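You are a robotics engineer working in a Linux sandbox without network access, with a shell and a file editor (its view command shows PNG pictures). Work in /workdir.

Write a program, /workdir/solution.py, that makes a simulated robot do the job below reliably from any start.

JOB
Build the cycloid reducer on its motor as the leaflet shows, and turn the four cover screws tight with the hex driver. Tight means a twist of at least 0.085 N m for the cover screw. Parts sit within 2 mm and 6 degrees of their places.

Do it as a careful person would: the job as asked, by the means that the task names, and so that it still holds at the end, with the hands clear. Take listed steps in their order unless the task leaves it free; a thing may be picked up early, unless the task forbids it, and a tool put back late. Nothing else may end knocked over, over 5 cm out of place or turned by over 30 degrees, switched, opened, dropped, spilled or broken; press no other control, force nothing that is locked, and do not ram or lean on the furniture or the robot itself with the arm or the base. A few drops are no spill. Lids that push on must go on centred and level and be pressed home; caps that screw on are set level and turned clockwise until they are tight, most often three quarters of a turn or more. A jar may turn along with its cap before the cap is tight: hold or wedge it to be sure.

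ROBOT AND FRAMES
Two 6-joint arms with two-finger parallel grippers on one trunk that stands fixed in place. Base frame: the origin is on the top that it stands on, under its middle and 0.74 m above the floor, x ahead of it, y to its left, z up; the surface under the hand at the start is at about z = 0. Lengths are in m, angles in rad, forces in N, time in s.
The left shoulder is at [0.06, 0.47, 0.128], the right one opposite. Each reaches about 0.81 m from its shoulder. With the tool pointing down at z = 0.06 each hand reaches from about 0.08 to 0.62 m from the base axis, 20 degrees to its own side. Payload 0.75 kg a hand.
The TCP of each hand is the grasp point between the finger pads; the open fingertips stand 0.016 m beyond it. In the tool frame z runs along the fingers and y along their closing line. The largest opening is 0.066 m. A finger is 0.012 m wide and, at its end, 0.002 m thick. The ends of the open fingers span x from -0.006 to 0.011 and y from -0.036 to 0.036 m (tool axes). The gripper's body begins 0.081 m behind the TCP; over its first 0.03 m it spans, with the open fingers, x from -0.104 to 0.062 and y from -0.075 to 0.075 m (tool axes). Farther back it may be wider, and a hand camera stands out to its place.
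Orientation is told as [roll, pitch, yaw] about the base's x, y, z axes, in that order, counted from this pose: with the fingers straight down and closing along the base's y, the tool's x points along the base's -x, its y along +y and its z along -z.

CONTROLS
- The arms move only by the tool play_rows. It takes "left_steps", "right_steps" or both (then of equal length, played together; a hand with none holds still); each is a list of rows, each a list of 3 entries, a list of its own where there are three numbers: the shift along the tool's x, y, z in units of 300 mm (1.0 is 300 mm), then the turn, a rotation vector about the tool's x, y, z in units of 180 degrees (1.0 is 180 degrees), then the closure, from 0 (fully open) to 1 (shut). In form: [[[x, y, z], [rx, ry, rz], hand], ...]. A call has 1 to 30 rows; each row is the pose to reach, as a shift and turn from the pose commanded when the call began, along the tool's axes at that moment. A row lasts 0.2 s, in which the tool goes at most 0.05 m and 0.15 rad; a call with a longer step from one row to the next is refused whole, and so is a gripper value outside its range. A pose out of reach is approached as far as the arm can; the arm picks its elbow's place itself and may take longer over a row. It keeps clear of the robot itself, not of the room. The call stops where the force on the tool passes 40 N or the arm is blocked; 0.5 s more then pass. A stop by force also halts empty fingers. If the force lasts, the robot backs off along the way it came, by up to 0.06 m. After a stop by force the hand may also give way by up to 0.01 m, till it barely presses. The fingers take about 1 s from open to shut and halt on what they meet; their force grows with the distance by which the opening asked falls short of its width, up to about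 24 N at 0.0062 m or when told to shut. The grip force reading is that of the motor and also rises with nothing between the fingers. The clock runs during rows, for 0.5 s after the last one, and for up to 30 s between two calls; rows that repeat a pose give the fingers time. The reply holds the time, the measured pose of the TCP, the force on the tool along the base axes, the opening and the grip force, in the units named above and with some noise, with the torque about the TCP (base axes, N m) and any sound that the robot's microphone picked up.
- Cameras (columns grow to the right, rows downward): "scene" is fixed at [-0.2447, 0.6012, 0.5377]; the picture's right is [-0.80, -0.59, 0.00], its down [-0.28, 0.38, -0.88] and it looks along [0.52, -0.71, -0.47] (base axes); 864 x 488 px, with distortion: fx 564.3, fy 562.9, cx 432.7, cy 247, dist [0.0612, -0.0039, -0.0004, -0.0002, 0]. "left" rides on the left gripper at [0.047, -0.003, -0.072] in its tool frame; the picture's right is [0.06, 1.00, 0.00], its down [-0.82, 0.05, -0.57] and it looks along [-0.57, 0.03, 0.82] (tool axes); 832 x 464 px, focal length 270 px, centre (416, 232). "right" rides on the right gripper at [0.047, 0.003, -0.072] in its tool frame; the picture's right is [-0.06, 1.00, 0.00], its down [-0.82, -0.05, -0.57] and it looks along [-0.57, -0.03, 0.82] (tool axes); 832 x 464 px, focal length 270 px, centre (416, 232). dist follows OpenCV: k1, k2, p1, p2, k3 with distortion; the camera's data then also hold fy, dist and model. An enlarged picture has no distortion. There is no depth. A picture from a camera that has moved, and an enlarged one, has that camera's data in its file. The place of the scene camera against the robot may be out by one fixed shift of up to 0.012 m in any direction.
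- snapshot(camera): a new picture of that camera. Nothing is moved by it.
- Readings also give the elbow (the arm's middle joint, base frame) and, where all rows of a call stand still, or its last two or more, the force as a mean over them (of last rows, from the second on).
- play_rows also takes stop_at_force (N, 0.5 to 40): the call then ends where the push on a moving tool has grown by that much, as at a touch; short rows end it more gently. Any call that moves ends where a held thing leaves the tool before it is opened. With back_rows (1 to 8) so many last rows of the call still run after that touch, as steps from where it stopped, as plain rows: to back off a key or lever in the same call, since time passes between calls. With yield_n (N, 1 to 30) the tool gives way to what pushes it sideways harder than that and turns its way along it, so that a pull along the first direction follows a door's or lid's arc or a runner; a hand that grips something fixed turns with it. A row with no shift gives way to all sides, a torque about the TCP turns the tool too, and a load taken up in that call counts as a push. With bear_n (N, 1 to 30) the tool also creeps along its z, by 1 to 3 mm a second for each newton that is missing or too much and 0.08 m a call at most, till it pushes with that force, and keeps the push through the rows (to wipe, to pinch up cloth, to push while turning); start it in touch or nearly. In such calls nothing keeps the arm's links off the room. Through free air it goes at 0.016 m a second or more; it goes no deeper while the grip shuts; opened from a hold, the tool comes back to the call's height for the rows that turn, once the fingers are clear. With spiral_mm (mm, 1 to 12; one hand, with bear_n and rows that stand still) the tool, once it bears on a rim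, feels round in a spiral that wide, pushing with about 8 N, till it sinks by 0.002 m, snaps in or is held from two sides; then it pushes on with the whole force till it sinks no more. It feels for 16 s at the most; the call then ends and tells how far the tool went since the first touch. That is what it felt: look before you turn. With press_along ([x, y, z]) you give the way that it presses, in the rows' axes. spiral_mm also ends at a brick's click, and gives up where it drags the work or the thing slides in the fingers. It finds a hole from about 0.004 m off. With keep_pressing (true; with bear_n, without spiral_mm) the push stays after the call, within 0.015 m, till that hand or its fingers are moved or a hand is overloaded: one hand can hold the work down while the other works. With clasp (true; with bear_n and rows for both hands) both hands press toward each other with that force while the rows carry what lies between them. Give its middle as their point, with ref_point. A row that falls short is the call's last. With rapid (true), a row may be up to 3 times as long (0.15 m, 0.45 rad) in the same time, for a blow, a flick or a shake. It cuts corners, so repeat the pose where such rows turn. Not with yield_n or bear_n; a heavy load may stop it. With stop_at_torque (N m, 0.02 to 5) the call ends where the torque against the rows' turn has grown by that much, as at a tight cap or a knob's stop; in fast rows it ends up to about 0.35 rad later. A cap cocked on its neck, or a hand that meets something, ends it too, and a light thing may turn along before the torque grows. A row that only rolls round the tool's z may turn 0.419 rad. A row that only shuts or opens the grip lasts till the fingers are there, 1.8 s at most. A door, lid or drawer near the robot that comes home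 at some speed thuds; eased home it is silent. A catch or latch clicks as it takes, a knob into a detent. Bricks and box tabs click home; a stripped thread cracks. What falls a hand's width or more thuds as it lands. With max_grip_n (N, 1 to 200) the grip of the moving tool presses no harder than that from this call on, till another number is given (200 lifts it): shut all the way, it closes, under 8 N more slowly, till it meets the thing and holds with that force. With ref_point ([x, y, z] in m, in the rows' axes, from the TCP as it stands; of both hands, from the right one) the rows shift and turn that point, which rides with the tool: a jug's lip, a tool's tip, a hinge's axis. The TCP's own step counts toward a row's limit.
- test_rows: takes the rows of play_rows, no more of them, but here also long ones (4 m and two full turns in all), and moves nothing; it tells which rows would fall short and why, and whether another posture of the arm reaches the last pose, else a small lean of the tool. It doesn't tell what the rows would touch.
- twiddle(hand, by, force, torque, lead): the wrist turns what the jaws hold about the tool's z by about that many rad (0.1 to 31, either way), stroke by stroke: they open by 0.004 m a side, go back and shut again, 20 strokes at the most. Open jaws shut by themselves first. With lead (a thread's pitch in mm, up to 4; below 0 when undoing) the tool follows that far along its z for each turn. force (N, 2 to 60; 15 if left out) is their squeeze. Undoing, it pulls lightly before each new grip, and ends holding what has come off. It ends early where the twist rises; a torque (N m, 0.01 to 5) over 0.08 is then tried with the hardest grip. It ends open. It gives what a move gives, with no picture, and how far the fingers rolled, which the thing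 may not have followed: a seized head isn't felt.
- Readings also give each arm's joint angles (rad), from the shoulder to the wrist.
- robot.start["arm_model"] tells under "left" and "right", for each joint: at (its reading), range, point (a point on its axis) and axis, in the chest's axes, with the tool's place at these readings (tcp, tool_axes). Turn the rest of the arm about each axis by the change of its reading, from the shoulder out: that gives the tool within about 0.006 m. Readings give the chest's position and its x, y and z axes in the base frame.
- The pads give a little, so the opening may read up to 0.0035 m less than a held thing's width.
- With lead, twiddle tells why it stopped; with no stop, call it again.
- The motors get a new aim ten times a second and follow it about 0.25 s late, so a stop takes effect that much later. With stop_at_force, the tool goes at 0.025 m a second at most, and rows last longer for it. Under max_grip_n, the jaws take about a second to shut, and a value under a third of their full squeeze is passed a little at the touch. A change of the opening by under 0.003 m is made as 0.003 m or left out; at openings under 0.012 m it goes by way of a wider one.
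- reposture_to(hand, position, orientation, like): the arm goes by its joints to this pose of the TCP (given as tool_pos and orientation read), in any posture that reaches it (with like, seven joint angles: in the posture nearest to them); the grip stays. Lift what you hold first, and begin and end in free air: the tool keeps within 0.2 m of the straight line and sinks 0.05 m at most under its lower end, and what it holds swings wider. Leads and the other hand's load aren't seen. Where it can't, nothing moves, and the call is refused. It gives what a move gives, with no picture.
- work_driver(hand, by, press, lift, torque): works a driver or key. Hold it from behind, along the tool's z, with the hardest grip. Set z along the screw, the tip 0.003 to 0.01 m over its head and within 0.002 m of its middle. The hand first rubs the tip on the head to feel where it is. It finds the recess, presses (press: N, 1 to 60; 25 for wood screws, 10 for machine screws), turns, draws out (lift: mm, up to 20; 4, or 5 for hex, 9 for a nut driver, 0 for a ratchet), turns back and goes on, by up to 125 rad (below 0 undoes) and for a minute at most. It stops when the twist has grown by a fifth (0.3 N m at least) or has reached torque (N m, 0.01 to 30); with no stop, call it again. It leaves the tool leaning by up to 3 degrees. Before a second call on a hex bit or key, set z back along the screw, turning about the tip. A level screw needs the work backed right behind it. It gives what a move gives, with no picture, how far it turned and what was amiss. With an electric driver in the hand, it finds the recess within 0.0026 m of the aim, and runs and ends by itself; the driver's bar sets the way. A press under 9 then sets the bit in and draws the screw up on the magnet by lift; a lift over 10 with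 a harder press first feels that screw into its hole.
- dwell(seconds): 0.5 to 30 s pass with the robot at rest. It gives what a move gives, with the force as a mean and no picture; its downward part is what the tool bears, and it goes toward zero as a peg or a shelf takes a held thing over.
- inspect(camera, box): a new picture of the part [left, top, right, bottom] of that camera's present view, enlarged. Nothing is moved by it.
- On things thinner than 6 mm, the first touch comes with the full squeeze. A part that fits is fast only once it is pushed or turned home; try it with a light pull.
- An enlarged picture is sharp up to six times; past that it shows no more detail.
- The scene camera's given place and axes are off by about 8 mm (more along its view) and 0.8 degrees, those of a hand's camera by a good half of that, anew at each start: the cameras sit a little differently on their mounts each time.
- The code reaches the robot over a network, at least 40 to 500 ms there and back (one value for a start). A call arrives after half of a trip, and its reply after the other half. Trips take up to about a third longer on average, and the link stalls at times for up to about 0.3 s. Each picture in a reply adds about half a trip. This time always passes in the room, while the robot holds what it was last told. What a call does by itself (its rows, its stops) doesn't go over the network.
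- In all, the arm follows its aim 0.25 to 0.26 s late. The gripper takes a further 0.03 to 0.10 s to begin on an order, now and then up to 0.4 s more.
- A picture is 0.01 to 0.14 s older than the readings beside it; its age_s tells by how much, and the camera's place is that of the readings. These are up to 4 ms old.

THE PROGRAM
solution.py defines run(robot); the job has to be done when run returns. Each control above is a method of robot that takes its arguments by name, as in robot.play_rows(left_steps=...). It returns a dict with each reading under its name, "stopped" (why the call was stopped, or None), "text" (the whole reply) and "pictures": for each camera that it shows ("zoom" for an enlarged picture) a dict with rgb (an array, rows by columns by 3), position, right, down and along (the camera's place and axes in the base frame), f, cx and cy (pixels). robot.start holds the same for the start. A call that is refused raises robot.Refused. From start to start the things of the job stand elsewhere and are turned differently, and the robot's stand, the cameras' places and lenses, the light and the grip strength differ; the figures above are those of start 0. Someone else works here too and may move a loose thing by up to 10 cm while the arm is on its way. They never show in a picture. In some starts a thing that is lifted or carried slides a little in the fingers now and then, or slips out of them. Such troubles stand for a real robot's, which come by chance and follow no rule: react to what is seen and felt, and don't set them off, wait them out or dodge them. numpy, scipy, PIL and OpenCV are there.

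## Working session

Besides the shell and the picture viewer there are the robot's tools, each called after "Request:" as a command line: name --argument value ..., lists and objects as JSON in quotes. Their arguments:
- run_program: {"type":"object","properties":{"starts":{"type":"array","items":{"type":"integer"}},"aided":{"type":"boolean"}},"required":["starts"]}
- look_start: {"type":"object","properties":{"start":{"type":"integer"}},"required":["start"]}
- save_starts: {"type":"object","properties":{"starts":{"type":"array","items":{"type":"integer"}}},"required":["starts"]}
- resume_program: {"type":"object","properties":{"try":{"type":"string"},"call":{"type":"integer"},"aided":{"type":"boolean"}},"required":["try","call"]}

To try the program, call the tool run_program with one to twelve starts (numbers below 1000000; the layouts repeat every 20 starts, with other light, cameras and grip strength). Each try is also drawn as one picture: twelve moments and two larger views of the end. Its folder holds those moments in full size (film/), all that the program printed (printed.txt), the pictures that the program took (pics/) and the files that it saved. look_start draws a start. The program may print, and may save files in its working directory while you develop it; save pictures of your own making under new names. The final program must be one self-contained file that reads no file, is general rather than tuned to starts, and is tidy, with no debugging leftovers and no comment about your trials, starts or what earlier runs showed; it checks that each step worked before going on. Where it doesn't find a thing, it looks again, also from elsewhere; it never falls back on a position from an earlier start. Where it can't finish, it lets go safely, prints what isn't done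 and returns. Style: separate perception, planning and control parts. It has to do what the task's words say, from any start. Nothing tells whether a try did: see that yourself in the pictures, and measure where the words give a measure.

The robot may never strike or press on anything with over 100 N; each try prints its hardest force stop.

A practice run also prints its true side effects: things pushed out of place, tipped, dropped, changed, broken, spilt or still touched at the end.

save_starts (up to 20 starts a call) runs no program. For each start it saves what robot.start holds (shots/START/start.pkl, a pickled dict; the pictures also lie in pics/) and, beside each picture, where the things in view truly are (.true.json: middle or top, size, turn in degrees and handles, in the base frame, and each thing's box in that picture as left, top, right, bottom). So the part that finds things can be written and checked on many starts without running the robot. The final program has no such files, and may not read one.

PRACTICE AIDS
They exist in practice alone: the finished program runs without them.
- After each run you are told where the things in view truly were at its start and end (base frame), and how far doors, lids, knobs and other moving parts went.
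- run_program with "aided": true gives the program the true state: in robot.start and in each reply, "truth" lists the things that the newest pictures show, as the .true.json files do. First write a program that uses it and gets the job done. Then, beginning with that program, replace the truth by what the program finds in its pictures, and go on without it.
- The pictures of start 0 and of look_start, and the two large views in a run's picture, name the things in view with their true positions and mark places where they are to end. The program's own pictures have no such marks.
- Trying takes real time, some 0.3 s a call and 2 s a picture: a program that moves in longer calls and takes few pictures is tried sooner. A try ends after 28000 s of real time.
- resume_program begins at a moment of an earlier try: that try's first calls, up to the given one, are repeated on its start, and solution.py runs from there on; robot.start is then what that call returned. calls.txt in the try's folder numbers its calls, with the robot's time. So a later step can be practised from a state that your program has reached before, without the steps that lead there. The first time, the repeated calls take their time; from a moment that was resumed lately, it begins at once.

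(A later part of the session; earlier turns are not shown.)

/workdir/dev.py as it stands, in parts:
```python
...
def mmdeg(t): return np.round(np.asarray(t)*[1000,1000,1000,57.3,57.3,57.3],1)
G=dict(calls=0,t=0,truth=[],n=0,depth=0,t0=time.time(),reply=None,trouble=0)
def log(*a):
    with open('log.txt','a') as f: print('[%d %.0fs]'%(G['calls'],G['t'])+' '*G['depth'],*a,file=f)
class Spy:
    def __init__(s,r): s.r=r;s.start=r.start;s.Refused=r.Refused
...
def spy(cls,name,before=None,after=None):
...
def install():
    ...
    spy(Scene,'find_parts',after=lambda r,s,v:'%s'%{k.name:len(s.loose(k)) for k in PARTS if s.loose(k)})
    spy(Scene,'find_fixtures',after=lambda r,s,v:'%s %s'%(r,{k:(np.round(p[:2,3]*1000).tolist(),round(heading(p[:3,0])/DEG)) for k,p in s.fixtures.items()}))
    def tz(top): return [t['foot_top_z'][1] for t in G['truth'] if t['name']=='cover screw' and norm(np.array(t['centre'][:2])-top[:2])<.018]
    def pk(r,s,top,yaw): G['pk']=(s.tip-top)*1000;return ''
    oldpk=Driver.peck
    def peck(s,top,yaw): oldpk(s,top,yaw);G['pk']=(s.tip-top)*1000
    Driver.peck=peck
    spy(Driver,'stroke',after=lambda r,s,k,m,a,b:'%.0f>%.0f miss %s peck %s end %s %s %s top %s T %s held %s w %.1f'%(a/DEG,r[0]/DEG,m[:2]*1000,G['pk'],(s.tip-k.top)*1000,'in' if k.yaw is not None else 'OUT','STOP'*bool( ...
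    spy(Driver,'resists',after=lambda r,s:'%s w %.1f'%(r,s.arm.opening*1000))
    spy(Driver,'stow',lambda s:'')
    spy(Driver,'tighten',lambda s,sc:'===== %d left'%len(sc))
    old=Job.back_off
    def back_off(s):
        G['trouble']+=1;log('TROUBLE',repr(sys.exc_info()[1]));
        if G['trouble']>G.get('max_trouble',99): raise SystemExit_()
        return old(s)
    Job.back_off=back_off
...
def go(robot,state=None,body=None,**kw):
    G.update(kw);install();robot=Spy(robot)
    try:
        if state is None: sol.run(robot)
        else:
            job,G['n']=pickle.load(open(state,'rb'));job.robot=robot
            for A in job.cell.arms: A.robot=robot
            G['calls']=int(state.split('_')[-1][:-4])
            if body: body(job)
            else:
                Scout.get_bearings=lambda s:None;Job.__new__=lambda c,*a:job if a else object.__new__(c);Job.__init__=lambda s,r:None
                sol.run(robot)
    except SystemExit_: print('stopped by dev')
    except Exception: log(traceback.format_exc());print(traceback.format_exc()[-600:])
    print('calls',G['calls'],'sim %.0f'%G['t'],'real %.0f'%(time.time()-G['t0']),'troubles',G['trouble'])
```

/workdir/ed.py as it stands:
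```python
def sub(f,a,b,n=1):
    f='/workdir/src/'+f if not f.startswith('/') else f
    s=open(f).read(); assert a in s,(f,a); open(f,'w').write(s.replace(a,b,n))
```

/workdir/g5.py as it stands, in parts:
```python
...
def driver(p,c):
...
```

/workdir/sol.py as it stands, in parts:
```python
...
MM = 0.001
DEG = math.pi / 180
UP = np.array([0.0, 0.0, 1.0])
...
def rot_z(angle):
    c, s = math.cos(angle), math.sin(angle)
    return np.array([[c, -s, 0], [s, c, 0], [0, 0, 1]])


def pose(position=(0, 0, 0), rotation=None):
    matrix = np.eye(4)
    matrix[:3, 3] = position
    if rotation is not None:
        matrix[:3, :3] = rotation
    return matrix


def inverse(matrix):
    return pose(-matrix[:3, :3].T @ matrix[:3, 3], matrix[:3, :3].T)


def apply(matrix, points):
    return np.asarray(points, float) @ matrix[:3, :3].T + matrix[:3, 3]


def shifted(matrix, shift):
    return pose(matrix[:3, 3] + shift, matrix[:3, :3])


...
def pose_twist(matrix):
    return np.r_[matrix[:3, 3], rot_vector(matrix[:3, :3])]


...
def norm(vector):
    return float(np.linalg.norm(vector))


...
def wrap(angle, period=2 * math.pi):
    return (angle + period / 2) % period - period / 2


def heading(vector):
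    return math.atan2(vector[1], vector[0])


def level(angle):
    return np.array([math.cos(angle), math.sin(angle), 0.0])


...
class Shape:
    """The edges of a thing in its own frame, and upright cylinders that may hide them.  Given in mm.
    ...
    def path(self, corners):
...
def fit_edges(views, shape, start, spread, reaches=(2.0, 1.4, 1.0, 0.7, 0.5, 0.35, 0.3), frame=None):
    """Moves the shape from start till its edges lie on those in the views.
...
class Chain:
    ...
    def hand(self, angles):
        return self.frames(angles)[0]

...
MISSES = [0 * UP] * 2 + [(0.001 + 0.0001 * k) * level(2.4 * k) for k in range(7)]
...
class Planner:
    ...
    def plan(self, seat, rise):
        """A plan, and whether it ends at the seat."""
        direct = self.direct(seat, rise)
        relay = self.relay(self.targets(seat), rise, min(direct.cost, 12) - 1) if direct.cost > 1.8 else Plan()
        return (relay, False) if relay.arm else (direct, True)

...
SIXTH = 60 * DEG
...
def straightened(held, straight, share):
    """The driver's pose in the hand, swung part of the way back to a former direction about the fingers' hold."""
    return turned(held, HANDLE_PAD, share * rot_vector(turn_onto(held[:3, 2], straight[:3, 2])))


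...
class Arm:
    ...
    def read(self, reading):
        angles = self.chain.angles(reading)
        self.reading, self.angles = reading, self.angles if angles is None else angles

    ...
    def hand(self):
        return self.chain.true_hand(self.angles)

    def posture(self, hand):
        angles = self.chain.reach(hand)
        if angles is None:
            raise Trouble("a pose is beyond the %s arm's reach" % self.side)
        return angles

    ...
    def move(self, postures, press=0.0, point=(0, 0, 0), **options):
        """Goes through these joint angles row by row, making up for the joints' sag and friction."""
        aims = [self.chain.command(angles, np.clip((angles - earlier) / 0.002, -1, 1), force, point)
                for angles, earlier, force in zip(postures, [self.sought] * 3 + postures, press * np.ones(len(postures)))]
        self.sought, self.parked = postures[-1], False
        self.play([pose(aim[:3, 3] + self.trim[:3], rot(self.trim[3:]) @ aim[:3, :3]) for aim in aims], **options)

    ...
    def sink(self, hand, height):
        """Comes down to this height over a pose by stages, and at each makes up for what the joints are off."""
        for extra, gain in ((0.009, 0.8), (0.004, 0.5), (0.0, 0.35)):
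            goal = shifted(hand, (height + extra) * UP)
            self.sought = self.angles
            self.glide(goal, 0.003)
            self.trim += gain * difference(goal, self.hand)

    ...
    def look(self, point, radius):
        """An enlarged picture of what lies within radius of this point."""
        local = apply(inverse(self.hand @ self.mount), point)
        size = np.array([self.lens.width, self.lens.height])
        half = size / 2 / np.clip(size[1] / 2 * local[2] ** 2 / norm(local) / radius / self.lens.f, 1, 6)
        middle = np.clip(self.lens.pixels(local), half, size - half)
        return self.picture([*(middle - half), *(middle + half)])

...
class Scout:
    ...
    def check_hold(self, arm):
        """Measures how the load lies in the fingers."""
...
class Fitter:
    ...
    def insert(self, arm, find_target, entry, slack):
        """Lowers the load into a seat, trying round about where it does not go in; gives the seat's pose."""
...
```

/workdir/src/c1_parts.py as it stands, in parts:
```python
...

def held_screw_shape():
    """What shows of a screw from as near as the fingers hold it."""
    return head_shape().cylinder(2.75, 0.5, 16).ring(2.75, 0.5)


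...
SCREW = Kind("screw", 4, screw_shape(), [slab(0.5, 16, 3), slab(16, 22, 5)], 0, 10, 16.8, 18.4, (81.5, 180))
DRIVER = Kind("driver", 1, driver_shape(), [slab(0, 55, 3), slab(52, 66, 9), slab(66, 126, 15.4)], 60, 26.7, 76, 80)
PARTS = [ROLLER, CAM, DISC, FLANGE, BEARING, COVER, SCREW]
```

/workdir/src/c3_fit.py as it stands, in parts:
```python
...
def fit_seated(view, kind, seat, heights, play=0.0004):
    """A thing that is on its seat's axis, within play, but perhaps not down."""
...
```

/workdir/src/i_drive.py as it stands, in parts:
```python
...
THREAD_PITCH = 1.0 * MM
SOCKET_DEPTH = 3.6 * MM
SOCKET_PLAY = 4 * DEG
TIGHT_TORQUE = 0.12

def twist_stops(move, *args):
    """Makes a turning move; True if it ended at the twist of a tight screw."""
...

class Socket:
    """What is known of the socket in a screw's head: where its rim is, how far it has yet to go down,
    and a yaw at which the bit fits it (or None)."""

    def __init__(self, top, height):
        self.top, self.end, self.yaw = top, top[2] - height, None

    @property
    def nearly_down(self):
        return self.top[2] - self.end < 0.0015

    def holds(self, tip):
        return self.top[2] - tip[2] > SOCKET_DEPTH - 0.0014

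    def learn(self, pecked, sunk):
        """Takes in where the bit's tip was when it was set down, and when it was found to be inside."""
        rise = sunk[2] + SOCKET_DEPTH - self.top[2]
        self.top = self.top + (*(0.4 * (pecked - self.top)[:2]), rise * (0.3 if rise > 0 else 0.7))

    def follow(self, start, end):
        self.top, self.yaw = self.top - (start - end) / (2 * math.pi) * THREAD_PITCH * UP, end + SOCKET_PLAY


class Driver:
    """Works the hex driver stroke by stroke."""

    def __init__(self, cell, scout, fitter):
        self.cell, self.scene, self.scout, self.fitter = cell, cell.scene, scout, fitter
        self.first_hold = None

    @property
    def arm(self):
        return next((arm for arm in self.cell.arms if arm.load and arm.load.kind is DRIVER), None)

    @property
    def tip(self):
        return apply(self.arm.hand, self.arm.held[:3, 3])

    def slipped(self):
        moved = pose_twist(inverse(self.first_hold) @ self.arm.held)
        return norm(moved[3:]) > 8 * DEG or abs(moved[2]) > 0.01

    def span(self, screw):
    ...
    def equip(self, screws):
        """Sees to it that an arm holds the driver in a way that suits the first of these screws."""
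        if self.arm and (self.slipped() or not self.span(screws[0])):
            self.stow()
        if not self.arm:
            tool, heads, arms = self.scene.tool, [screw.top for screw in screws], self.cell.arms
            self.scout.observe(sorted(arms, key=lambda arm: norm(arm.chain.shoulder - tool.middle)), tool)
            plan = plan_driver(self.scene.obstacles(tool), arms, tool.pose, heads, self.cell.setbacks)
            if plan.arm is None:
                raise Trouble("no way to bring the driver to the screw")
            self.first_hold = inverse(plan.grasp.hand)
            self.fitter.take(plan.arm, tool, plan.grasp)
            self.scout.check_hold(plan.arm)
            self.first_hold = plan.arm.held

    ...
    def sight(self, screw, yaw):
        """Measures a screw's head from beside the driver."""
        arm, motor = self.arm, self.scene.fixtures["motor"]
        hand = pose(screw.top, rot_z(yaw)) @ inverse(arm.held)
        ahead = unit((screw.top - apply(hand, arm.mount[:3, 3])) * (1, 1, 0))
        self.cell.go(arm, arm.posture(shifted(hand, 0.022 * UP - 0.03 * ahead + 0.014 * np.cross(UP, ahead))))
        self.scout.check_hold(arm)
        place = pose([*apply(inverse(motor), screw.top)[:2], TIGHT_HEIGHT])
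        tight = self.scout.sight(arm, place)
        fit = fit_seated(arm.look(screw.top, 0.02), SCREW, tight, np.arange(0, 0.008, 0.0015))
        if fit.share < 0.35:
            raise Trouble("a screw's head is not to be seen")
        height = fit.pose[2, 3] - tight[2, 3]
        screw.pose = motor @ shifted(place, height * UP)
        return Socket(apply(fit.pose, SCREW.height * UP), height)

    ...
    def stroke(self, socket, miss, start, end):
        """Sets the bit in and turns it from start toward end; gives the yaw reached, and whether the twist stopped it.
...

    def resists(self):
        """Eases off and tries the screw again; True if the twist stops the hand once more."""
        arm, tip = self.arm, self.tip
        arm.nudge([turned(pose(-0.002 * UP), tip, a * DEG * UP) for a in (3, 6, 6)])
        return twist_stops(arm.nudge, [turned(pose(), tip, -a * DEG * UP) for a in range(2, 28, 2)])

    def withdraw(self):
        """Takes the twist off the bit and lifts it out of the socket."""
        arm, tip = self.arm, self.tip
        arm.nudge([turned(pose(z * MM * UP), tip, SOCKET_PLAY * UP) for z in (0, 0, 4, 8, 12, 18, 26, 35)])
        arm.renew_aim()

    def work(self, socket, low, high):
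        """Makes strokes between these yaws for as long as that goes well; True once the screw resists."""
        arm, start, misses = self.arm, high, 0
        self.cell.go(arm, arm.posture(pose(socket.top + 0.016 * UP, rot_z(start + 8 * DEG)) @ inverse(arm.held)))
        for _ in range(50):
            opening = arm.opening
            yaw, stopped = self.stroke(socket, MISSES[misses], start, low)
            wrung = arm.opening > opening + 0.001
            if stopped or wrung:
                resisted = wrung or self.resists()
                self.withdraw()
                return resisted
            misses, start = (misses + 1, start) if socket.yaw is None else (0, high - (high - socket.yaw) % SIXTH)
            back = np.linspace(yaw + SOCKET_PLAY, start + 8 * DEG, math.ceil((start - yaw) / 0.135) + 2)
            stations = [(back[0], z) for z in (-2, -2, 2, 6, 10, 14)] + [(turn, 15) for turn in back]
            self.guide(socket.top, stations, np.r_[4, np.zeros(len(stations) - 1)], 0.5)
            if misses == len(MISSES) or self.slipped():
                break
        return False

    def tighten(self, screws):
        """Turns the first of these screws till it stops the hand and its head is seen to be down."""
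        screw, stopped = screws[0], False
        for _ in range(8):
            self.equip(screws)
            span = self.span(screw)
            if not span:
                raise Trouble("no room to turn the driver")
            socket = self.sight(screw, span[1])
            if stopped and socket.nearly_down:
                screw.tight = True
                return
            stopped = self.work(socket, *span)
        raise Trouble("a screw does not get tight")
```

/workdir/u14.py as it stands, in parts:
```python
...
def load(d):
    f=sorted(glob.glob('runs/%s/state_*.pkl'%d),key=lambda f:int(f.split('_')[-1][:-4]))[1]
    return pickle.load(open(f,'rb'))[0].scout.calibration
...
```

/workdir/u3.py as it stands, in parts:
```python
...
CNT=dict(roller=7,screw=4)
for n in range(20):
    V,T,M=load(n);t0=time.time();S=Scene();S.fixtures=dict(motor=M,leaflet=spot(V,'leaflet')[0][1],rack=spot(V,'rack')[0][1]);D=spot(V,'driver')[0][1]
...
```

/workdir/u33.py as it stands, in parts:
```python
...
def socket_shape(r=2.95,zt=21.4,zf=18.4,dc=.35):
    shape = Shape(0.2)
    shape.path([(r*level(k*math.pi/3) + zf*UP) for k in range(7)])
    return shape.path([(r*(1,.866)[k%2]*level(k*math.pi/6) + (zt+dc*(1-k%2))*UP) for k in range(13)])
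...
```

```bash
cd /workdir && cat > /tmp/e3.py <<'E'
from ed import sub
s=open('/workdir/src/i_drive.py').read()
s=s[:s.index('class Socket')]+'''class Socket:
    """The socket in a screw's head: where its rim is, the yaw at which the bit fits, and how low it is to come."""

    def __init__(self, top, yaw, end):
        self.top, self.yaw, self.end = top, yaw, end

    @property
    def nearly_down(self):
        return self.top[2] - self.end < 0.0015

    def follow(self, yaw):
        """Takes in that the screw was turned to this yaw."""
        self.top, self.yaw = self.top - (self.yaw - yaw) / (2 * math.pi) * THREAD_PITCH * UP, yaw

    def wind_back(self, high):
        """Takes for its yaw the greatest one, up to high, at which the bit fits too."""
        self.yaw = high - (high - self.yaw) % SIXTH


'''+s[s.index('class Driver'):]
s=s.replace('''    """Works the hex driver stroke by stroke."""
''','''    """Works the hex driver stroke by stroke.

    bias is how far from where it was seen a socket is felt, and misses how often in a row the bit failed to enter.
    """
''').replace('''        self.first_hold = None
''','''        self.first_hold, self.bias, self.misses = None, np.zeros(3), 0
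''').replace("abs(moved[2]) > 0.01\n","abs(moved[2]) > 0.007\n")
s=s.replace('''            self.first_hold = inverse(plan.grasp.hand)
''','''            self.first_hold, self.bias = inverse(plan.grasp.hand), self.bias * (plan.arm is self.last_arm)
''') if 0 else s
s=s.replace('''        fit = fit_seated(arm.look(screw.top, 0.02), SCREW''','''        view = arm.look(screw.top, 0.02)
        fit = fit_seated(view, SCREW''')
s=s[:s.index('        height = fit.pose[2, 3] - tight')]+'''        screw.pose = motor @ shifted(place, (fit.pose[2, 3] - tight[2, 3]) * UP)
        yaw = heading(fit_socket(view, fit.pose).pose[:3, 0])
        return Socket(apply(fit.pose, SCREW.height * UP) + self.bias, yaw, tight[2, 3] + SCREW.height)

    def guide(self, top, stations, press=0.0, straighten=0.0, **options):
        """Takes the bit through stations, each a yaw and the height (mm) of its tip over a point.

        With straighten, the hand leans so as to undo that share of the driver's slip in the fingers.
        """
        arm = self.arm
        grasp = inverse(straightened(arm.held, self.first_hold, straighten))
        arm.move([arm.posture(pose(top + height * MM * UP, rot_z(yaw)) @ grasp) for yaw, height in stations],
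                 press, arm.held[:3, 3], **options)

    def set_bit(self, socket):
        """Presses the bit onto the head, turning it through the socket's play; True if it went in."""
        arm, aim, yaw = self.arm, socket.top + MISSES[self.misses % len(MISSES)], socket.yaw
        arm.sink(pose(aim, rot_z(yaw + LEAD_IN)) @ inverse(arm.held), 0.004)
        arm.sought = arm.angles
        stations = [(yaw + LEAD_IN, z) for z in (3, 1, -1, -2, -2)] + [(yaw + a * DEG, -2) for a in (5, 3, 1, -1, -2)]
        self.guide(aim, stations, np.r_[0, 0, 0, 3, 7, [10] * 5])
        if socket.top[2] - self.tip[2] < 0.6 * SOCKET_DEPTH:
            self.misses += 1
            return False
        self.scout.check_hold(arm)
        felt = self.tip + SOCKET_DEPTH * UP - socket.top
        shift = felt * (0.5, 0.5, 0.3 if felt[2] > 0 else 0.7)
        socket.top, self.bias, self.misses = socket.top + shift, self.bias + shift * (1, 1, 0), 0
        return True

    def turn(self, socket, end):
        """Turns the screw clockwise, gently near the end of its thread; True if the twist stopped the hand."""
        rows = math.ceil((socket.yaw - end) / (0.06 if socket.nearly_down else 0.125))
        stations = [(yaw, -2) for yaw in np.linspace(socket.yaw - 2 * DEG, end, rows + 1)[1:]]
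        socket.follow(end + SOCKET_PLAY)
        return twist_stops(self.guide, socket.top, stations, 6, 0.5)

    def return_stroke(self, socket, high):
        """Draws the bit out of the socket and takes it back to where the next stroke begins."""
        start = socket.yaw
        socket.wind_back(high)
        back = np.linspace(start, socket.yaw + LEAD_IN, math.ceil((socket.yaw - start) / 0.135) + 2)
        stations = [(start, z) for z in (-2, -2, 2, 6, 10, 14)] + [(yaw, 15) for yaw in back]
        self.guide(socket.top, stations, np.r_[4, np.zeros(len(stations) - 1)])
        self.scout.check_hold(self.arm)

'''+s[s.index('    def resists'):s.index('    def work')]+'''    def work(self, socket, low, high):
        """Makes strokes between these yaws for as long as that goes well; True once the screw resists."""
        arm = self.arm
        socket.wind_back(high)
        self.cell.go(arm, arm.posture(pose(socket.top + 0.016 * UP, rot_z(socket.yaw + LEAD_IN)) @ inverse(arm.held)))
        for _ in range(60):
            if self.set_bit(socket):
                opening = arm.opening
                stopped = self.turn(socket, low)
                wrung = abs(arm.opening - opening) > 0.0004
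                if stopped or wrung:
                    resisted = wrung or self.resists()
                    self.withdraw()
                    return resisted
            else:
                socket.follow(socket.yaw - SOCKET_PLAY)
            self.return_stroke(socket, high)
            if self.slipped() or self.misses and self.misses % 2 == 0:
                break
        return False

'''+s[s.index('    def tighten'):].replace('range(8)','range(20)')
s=s.replace('TIGHT_TORQUE = 0.12','LEAD_IN = 7 * DEG\nTIGHT_TORQUE = 0.1')
open('/workdir/src/i_drive.py','w').write(s)
sub('c1_parts.py','60, 26.7, 76, 80)','60, 26.7, 76, 86)')
sub('c1_parts.py','''def held_screw_shape():''','''def socket_shape():
    """The floor and the scalloped mouth of a screw's socket; x points at a corner."""
    floor = [2.98 * level(k * math.pi / 3) + 18.8 * UP for k in range(7)]
    mouth = [(2.98, 2.58)[k % 2] * level(k * math.pi / 6) + (21.45, 21.1)[k % 2] * UP for k in range(13)]
    return Shape(0.2).path(floor).path(mouth)


def held_screw_shape():''')
s=open('/workdir/src/c3_fit.py').read().rstrip()+'''


def fit_socket(view, screw):
    """How the socket is turned in a screw that has this pose."""
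    spread, frame = [0.0001] * 3 + [0.002, 0.002, 0.1], screw @ pose(SCREW.height * UP)
    return max((fit_edges([view], socket_shape(), screw @ pose(rotation=rot_z(turn)), spread, (0.3, 0.2, 0.15, 0.12), frame)
                for turn in np.arange(8) * 7.5 * DEG), key=lambda fit: fit.share)


'''
open('/workdir/src/c3_fit.py','w').write(s)
s=open('/workdir/dev.py').read()
a=s.index("    def pk(r,s");b=s.index("    spy(Driver,'resists'")
s=s[:a]+'''    def ty(top): return [t['yaw'] for t in G['truth'] if t['name']=='cover screw' and norm(np.array(t['centre'][:2])-top[:2])<.018]
    oldpk=Driver.set_bit
    def set_bit(s,k):
        top=k.top;m=MISSES[s.misses%len(MISSES)];h0=mmdeg(pose_twist(inverse(s.first_hold)@s.arm.held));G['quiet']=1
        try: r=oldpk(s,k)
        finally: G['quiet']=0
        log('peck yaw %.0f (%s) miss %s tip %s %s top %s T %s held %s %s'%(k.yaw/DEG,[round(wrap(k.yaw-(y+30)*DEG,SIXTH)/DEG) for y in ty(top)],m[:2]*1000,(s.tip-top)*1000,'in' if r else 'OUT',k.top*1000,tz(top),h0,mmdeg(pose_twist(inverse(s.first_hold)@s.arm.held))[:2]));return r
    Driver.set_bit=set_bit
    spy(Driver,'turn',after=lambda r,s,k,e:'%.0f tip %s %s w %.1f'%(e/DEG,(s.tip-k.top)*1000,'STOP'*r,s.arm.opening*1000))
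'''+s[b:]
s=s.replace("def log(*a):\n","def log(*a):\n    if G.get('quiet') and a[0]=='sink': return\n")
open('/workdir/dev.py','w').write(s)
E
python3 - <<'E'
import sys; sys.path.insert(0,'/workdir'); exec(open('/tmp/e3.py').read())
E
python3 build.py; cat > u34.py <<'E'
from u29 import *
ims=[]
for f in sorted(glob.glob('runs/053_start7/side_*.pkl')):
    v,P=pickle.load(open(f,'rb'));print(f,v.f);ims.append(cv2.resize(v.rgb[...,::-1],None,fx=.8,fy=.8))
cv2.imwrite('v/m.png',np.vstack([np.hstack(ims[k:k+2]) for k in (0,2,4)]))
E
python3 u34.py
```

```text
runs/053_start7/side_1_0.pkl 2910.8
runs/053_start7/side_1_1.pkl 3883.0
runs/053_start7/side_24_0.pkl 2908.6
runs/053_start7/side_24_1.pkl 3883.0
runs/053_start7/side_3_0.pkl 2910.8
runs/053_start7/side_3_1.pkl 3879.2
```

View /workdir/v/m.png

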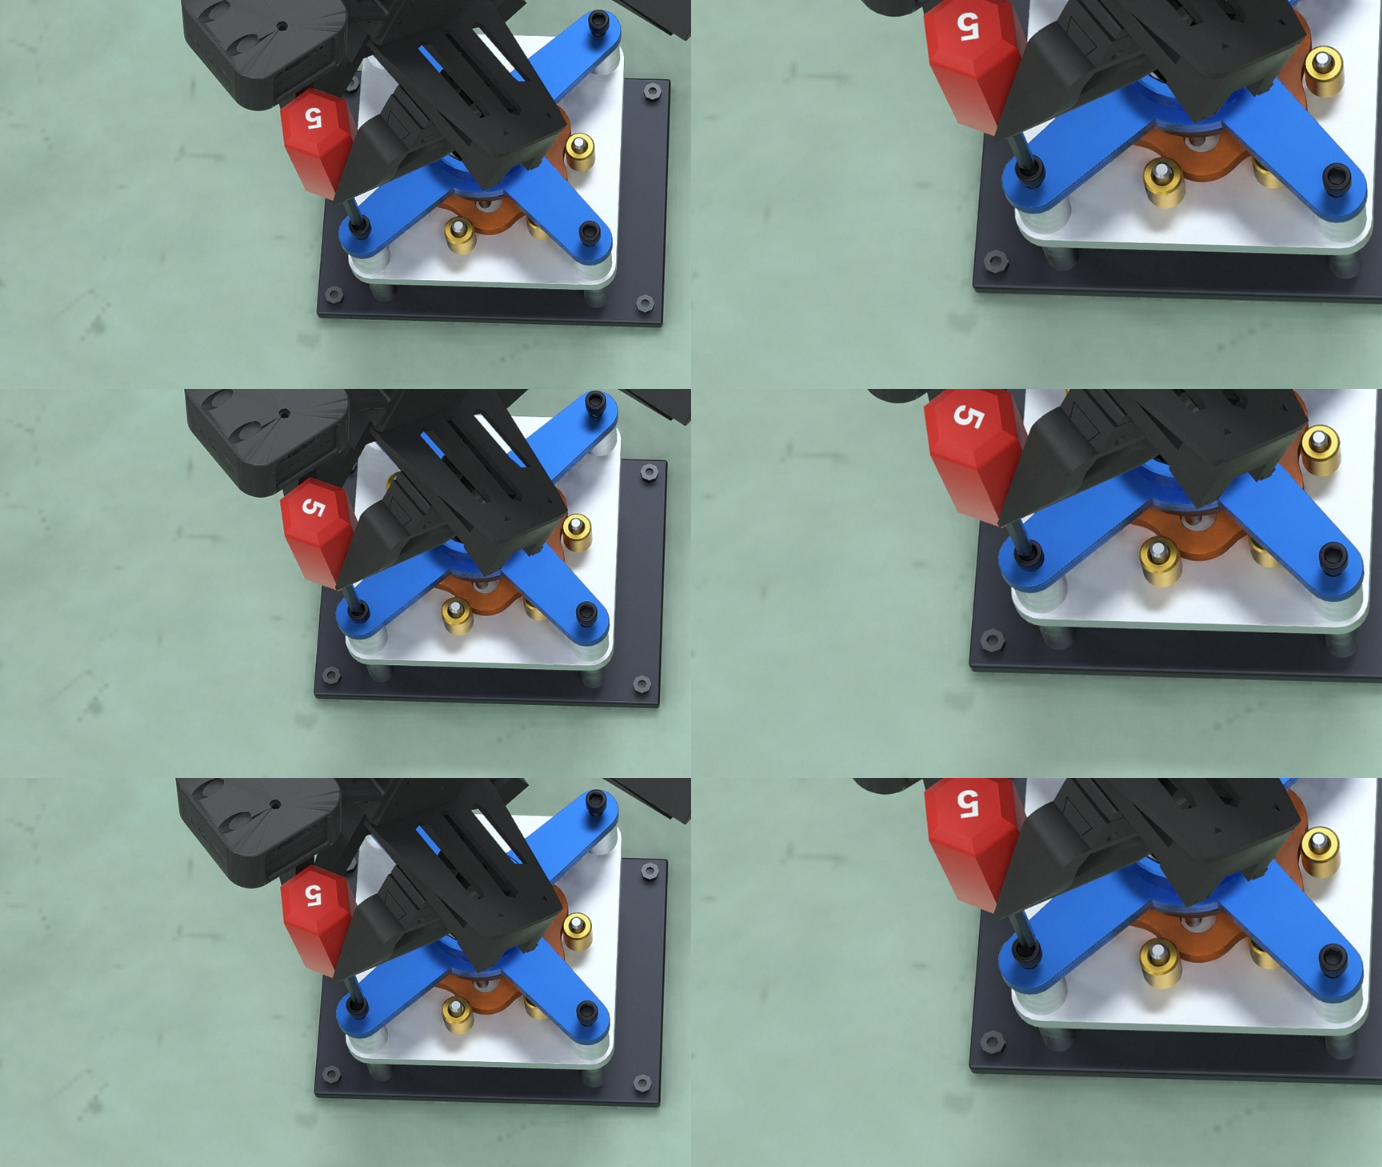

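```bash
cd /workdir && cat > solution.py <<'E'
import sys,os; sys.path.insert(0,'/workdir')
import dev
def run(robot):
    dev.go(robot,state='/workdir/runs/052_start7/state_713.pkl',max_trouble=3)
E
python3 -m pyflakes sol.py 2>/dev/null | head
```

```text
(no output)
```

Request:
resume_program --try "052_start7" --call 713 --aided true

```text
start 7: the program ran to its end; ended at 1036 s after 37 calls; force stops 0; side effects: cy driver is still touched; picture: runs/054_start7/film.png
truly, at the start (base frame, m): ring roller middle [0.289, 0.204, 0.008], turned 95.0 degrees; ring roller middle [0.105, 0.031, 0.008], turned 150.0 degrees; ring roller middle [0.254, 0.285, 0.008], turned 132.0 degrees; ring roller middle [0.25, 0.156, 0.008], turned -78.0 degrees; ring roller middle [0.198, -0.041, 0.008], turned 46.0 degrees; ring roller middle [0.399, 0.146, 0.008], turned -45.0 degrees; ring roller middle [0.218, 0.205, 0.008], turned -95.0 degrees; eccentric cam middle [0.174, 0.303, 0.009], turned 152.0 degrees; cycloid disc middle [0.36, 0.274, 0.009], turned -89.0 degrees; output flange middle [0.18, 0.121, 0.025], turned -137.0 degrees; output bearing middle [0.403, -0.097, 0.006], turned -155.0 degrees; reducer cover middle [0.366, -0.41, 0.01], turned -76.0 degrees; cover screw middle [0.342, -0.152, 0.004], turned 65.0 degrees; cover screw middle [0.145, -0.05, 0.004], turned -11.0 degrees; cover screw middle [0.451, -0.193, 0.004], turned 16.0 degrees; cover screw middle [0.262, -0.106, 0.004], turned -166.0 degrees
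truly, at the end (base frame, m): ring roller middle [0.301, 0.06, 0.068], turned 82.0 degrees; ring roller middle [0.339, 0.06, 0.068], turned -78.0 degrees; ring roller middle [0.354, -0.007, 0.068], turned 14.0 degrees; ring roller middle [0.277, 0.03, 0.068], turned -98.0 degrees; cycloid disc middle [0.32, 0.018, 0.069], turned -91.0 degrees; output flange middle [0.32, 0.02, 0.086], turned -149.0 degrees; output bearing middle [0.32, 0.02, 0.088], turned -154.0 degrees; reducer cover middle [0.32, 0.021, 0.096], turned 0.0 degrees; cover screw middle [0.268, 0.072, 0.094], turned -95.0 degrees; cover screw middle [0.372, 0.072, 0.094], turned -167.0 degrees; stubby hex driver middle [0.263, 0.04, 0.189], turned 74.0 degrees; leaflet middle [0.579, 0.044, 0.133], turned -89.0 degrees
 File "/workdir/sol.py", line 2133, in <lambda>
    self.persist(lambda: self.driver.tighten(screws), 6)
                         ~~~~~~~~~~~~~~~~~~~^^^^^^^^
  File "/workdir/dev.py", line 63, in f
    try: r=old(*a,**kw)
           ~~~^^^^^^^^^
  File "/workdir/sol.py", line 2062, in tighten
    socket = self.sight(screw, span[1])
  File "/workdir/sol.py", line 1977, in sight
    return Socket(apply(fit.pose, SCREW.height * UP) + self.bias, yaw, tight[2, 3] + SCREW.height)
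                                                       ^^^^^^^^^
AttributeError: 'Driver' object has no attribute 'bias'

calls 750 sim 1035 real 38 troubles 0
```

```bash
cd /workdir && python3 - <<'E'
from ed import sub
sub('/workdir/dev.py',"            G['calls']=int(","            job.driver.__dict__={**Driver(job.cell,job.scout,job.fitter).__dict__,**job.driver.__dict__}\n            G['calls']=int(")
E
```

```text
(no output)
```

Request:
resume_program --try "052_start7" --call 713 --aided true

```text
start 7: the program ran to its end; ended at 3382 s after 1721 calls; force stops 1, the hardest at 40 N; side effects: cy driver is still touched; picture: runs/055_start7/film.png
truly, at the start (base frame, m): ring roller middle [0.289, 0.204, 0.008], turned 95.0 degrees; ring roller middle [0.105, 0.031, 0.008], turned 150.0 degrees; ring roller middle [0.254, 0.285, 0.008], turned 132.0 degrees; ring roller middle [0.25, 0.156, 0.008], turned -78.0 degrees; ring roller middle [0.198, -0.041, 0.008], turned 46.0 degrees; ring roller middle [0.399, 0.146, 0.008], turned -45.0 degrees; ring roller middle [0.218, 0.205, 0.008], turned -95.0 degrees; eccentric cam middle [0.174, 0.303, 0.009], turned 152.0 degrees; cycloid disc middle [0.36, 0.274, 0.009], turned -89.0 degrees; output flange middle [0.18, 0.121, 0.025], turned -137.0 degrees; output bearing middle [0.403, -0.097, 0.006], turned -155.0 degrees; reducer cover middle [0.366, -0.41, 0.01], turned -76.0 degrees; cover screw middle [0.342, -0.152, 0.004], turned 65.0 degrees; cover screw middle [0.145, -0.05, 0.004], turned -11.0 degrees; cover screw middle [0.451, -0.193, 0.004], turned 16.0 degrees; cover screw middle [0.262, -0.106, 0.004], turned -166.0 degrees
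truly, at the end (base frame, m): ring roller middle [0.301, 0.06, 0.068], turned 82.0 degrees; ring roller middle [0.339, 0.06, 0.068], turned -78.0 degrees; ring roller middle [0.354, -0.007, 0.068], turned 14.0 degrees; ring roller middle [0.277, 0.03, 0.068], turned -98.0 degrees; cycloid disc middle [0.32, 0.018, 0.069], turned -91.0 degrees; output flange middle [0.32, 0.02, 0.086], turned -149.0 degrees; output bearing middle [0.32, 0.02, 0.088], turned -154.0 degrees; reducer cover middle [0.32, 0.021, 0.096], turned 0.0 degrees; cover screw middle [0.268, 0.072, 0.088], turned -147.0 degrees; cover screw middle [0.372, 0.072, 0.088], turned 123.0 degrees; cover screw middle [0.268, -0.032, 0.094], turned 165.0 degrees; stubby hex driver middle [0.358, 0.061, 0.157], turned 2.0 degrees; leaflet middle [0.579, 0.044, 0.133], turned -89.0 degrees
Trying again, since the driver does not go in
Trying again, since the driver is not on its seat
Trying again, since the driver is not on its seat
Trying again, since stopped in row 4 (right hand): the force on the tool passed its limit at 40 N (the readings are from after the stop); the commanded pose is now the measured one
stopped by dev
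calls 2434 sim 3382 real 2576 troubles 4
```

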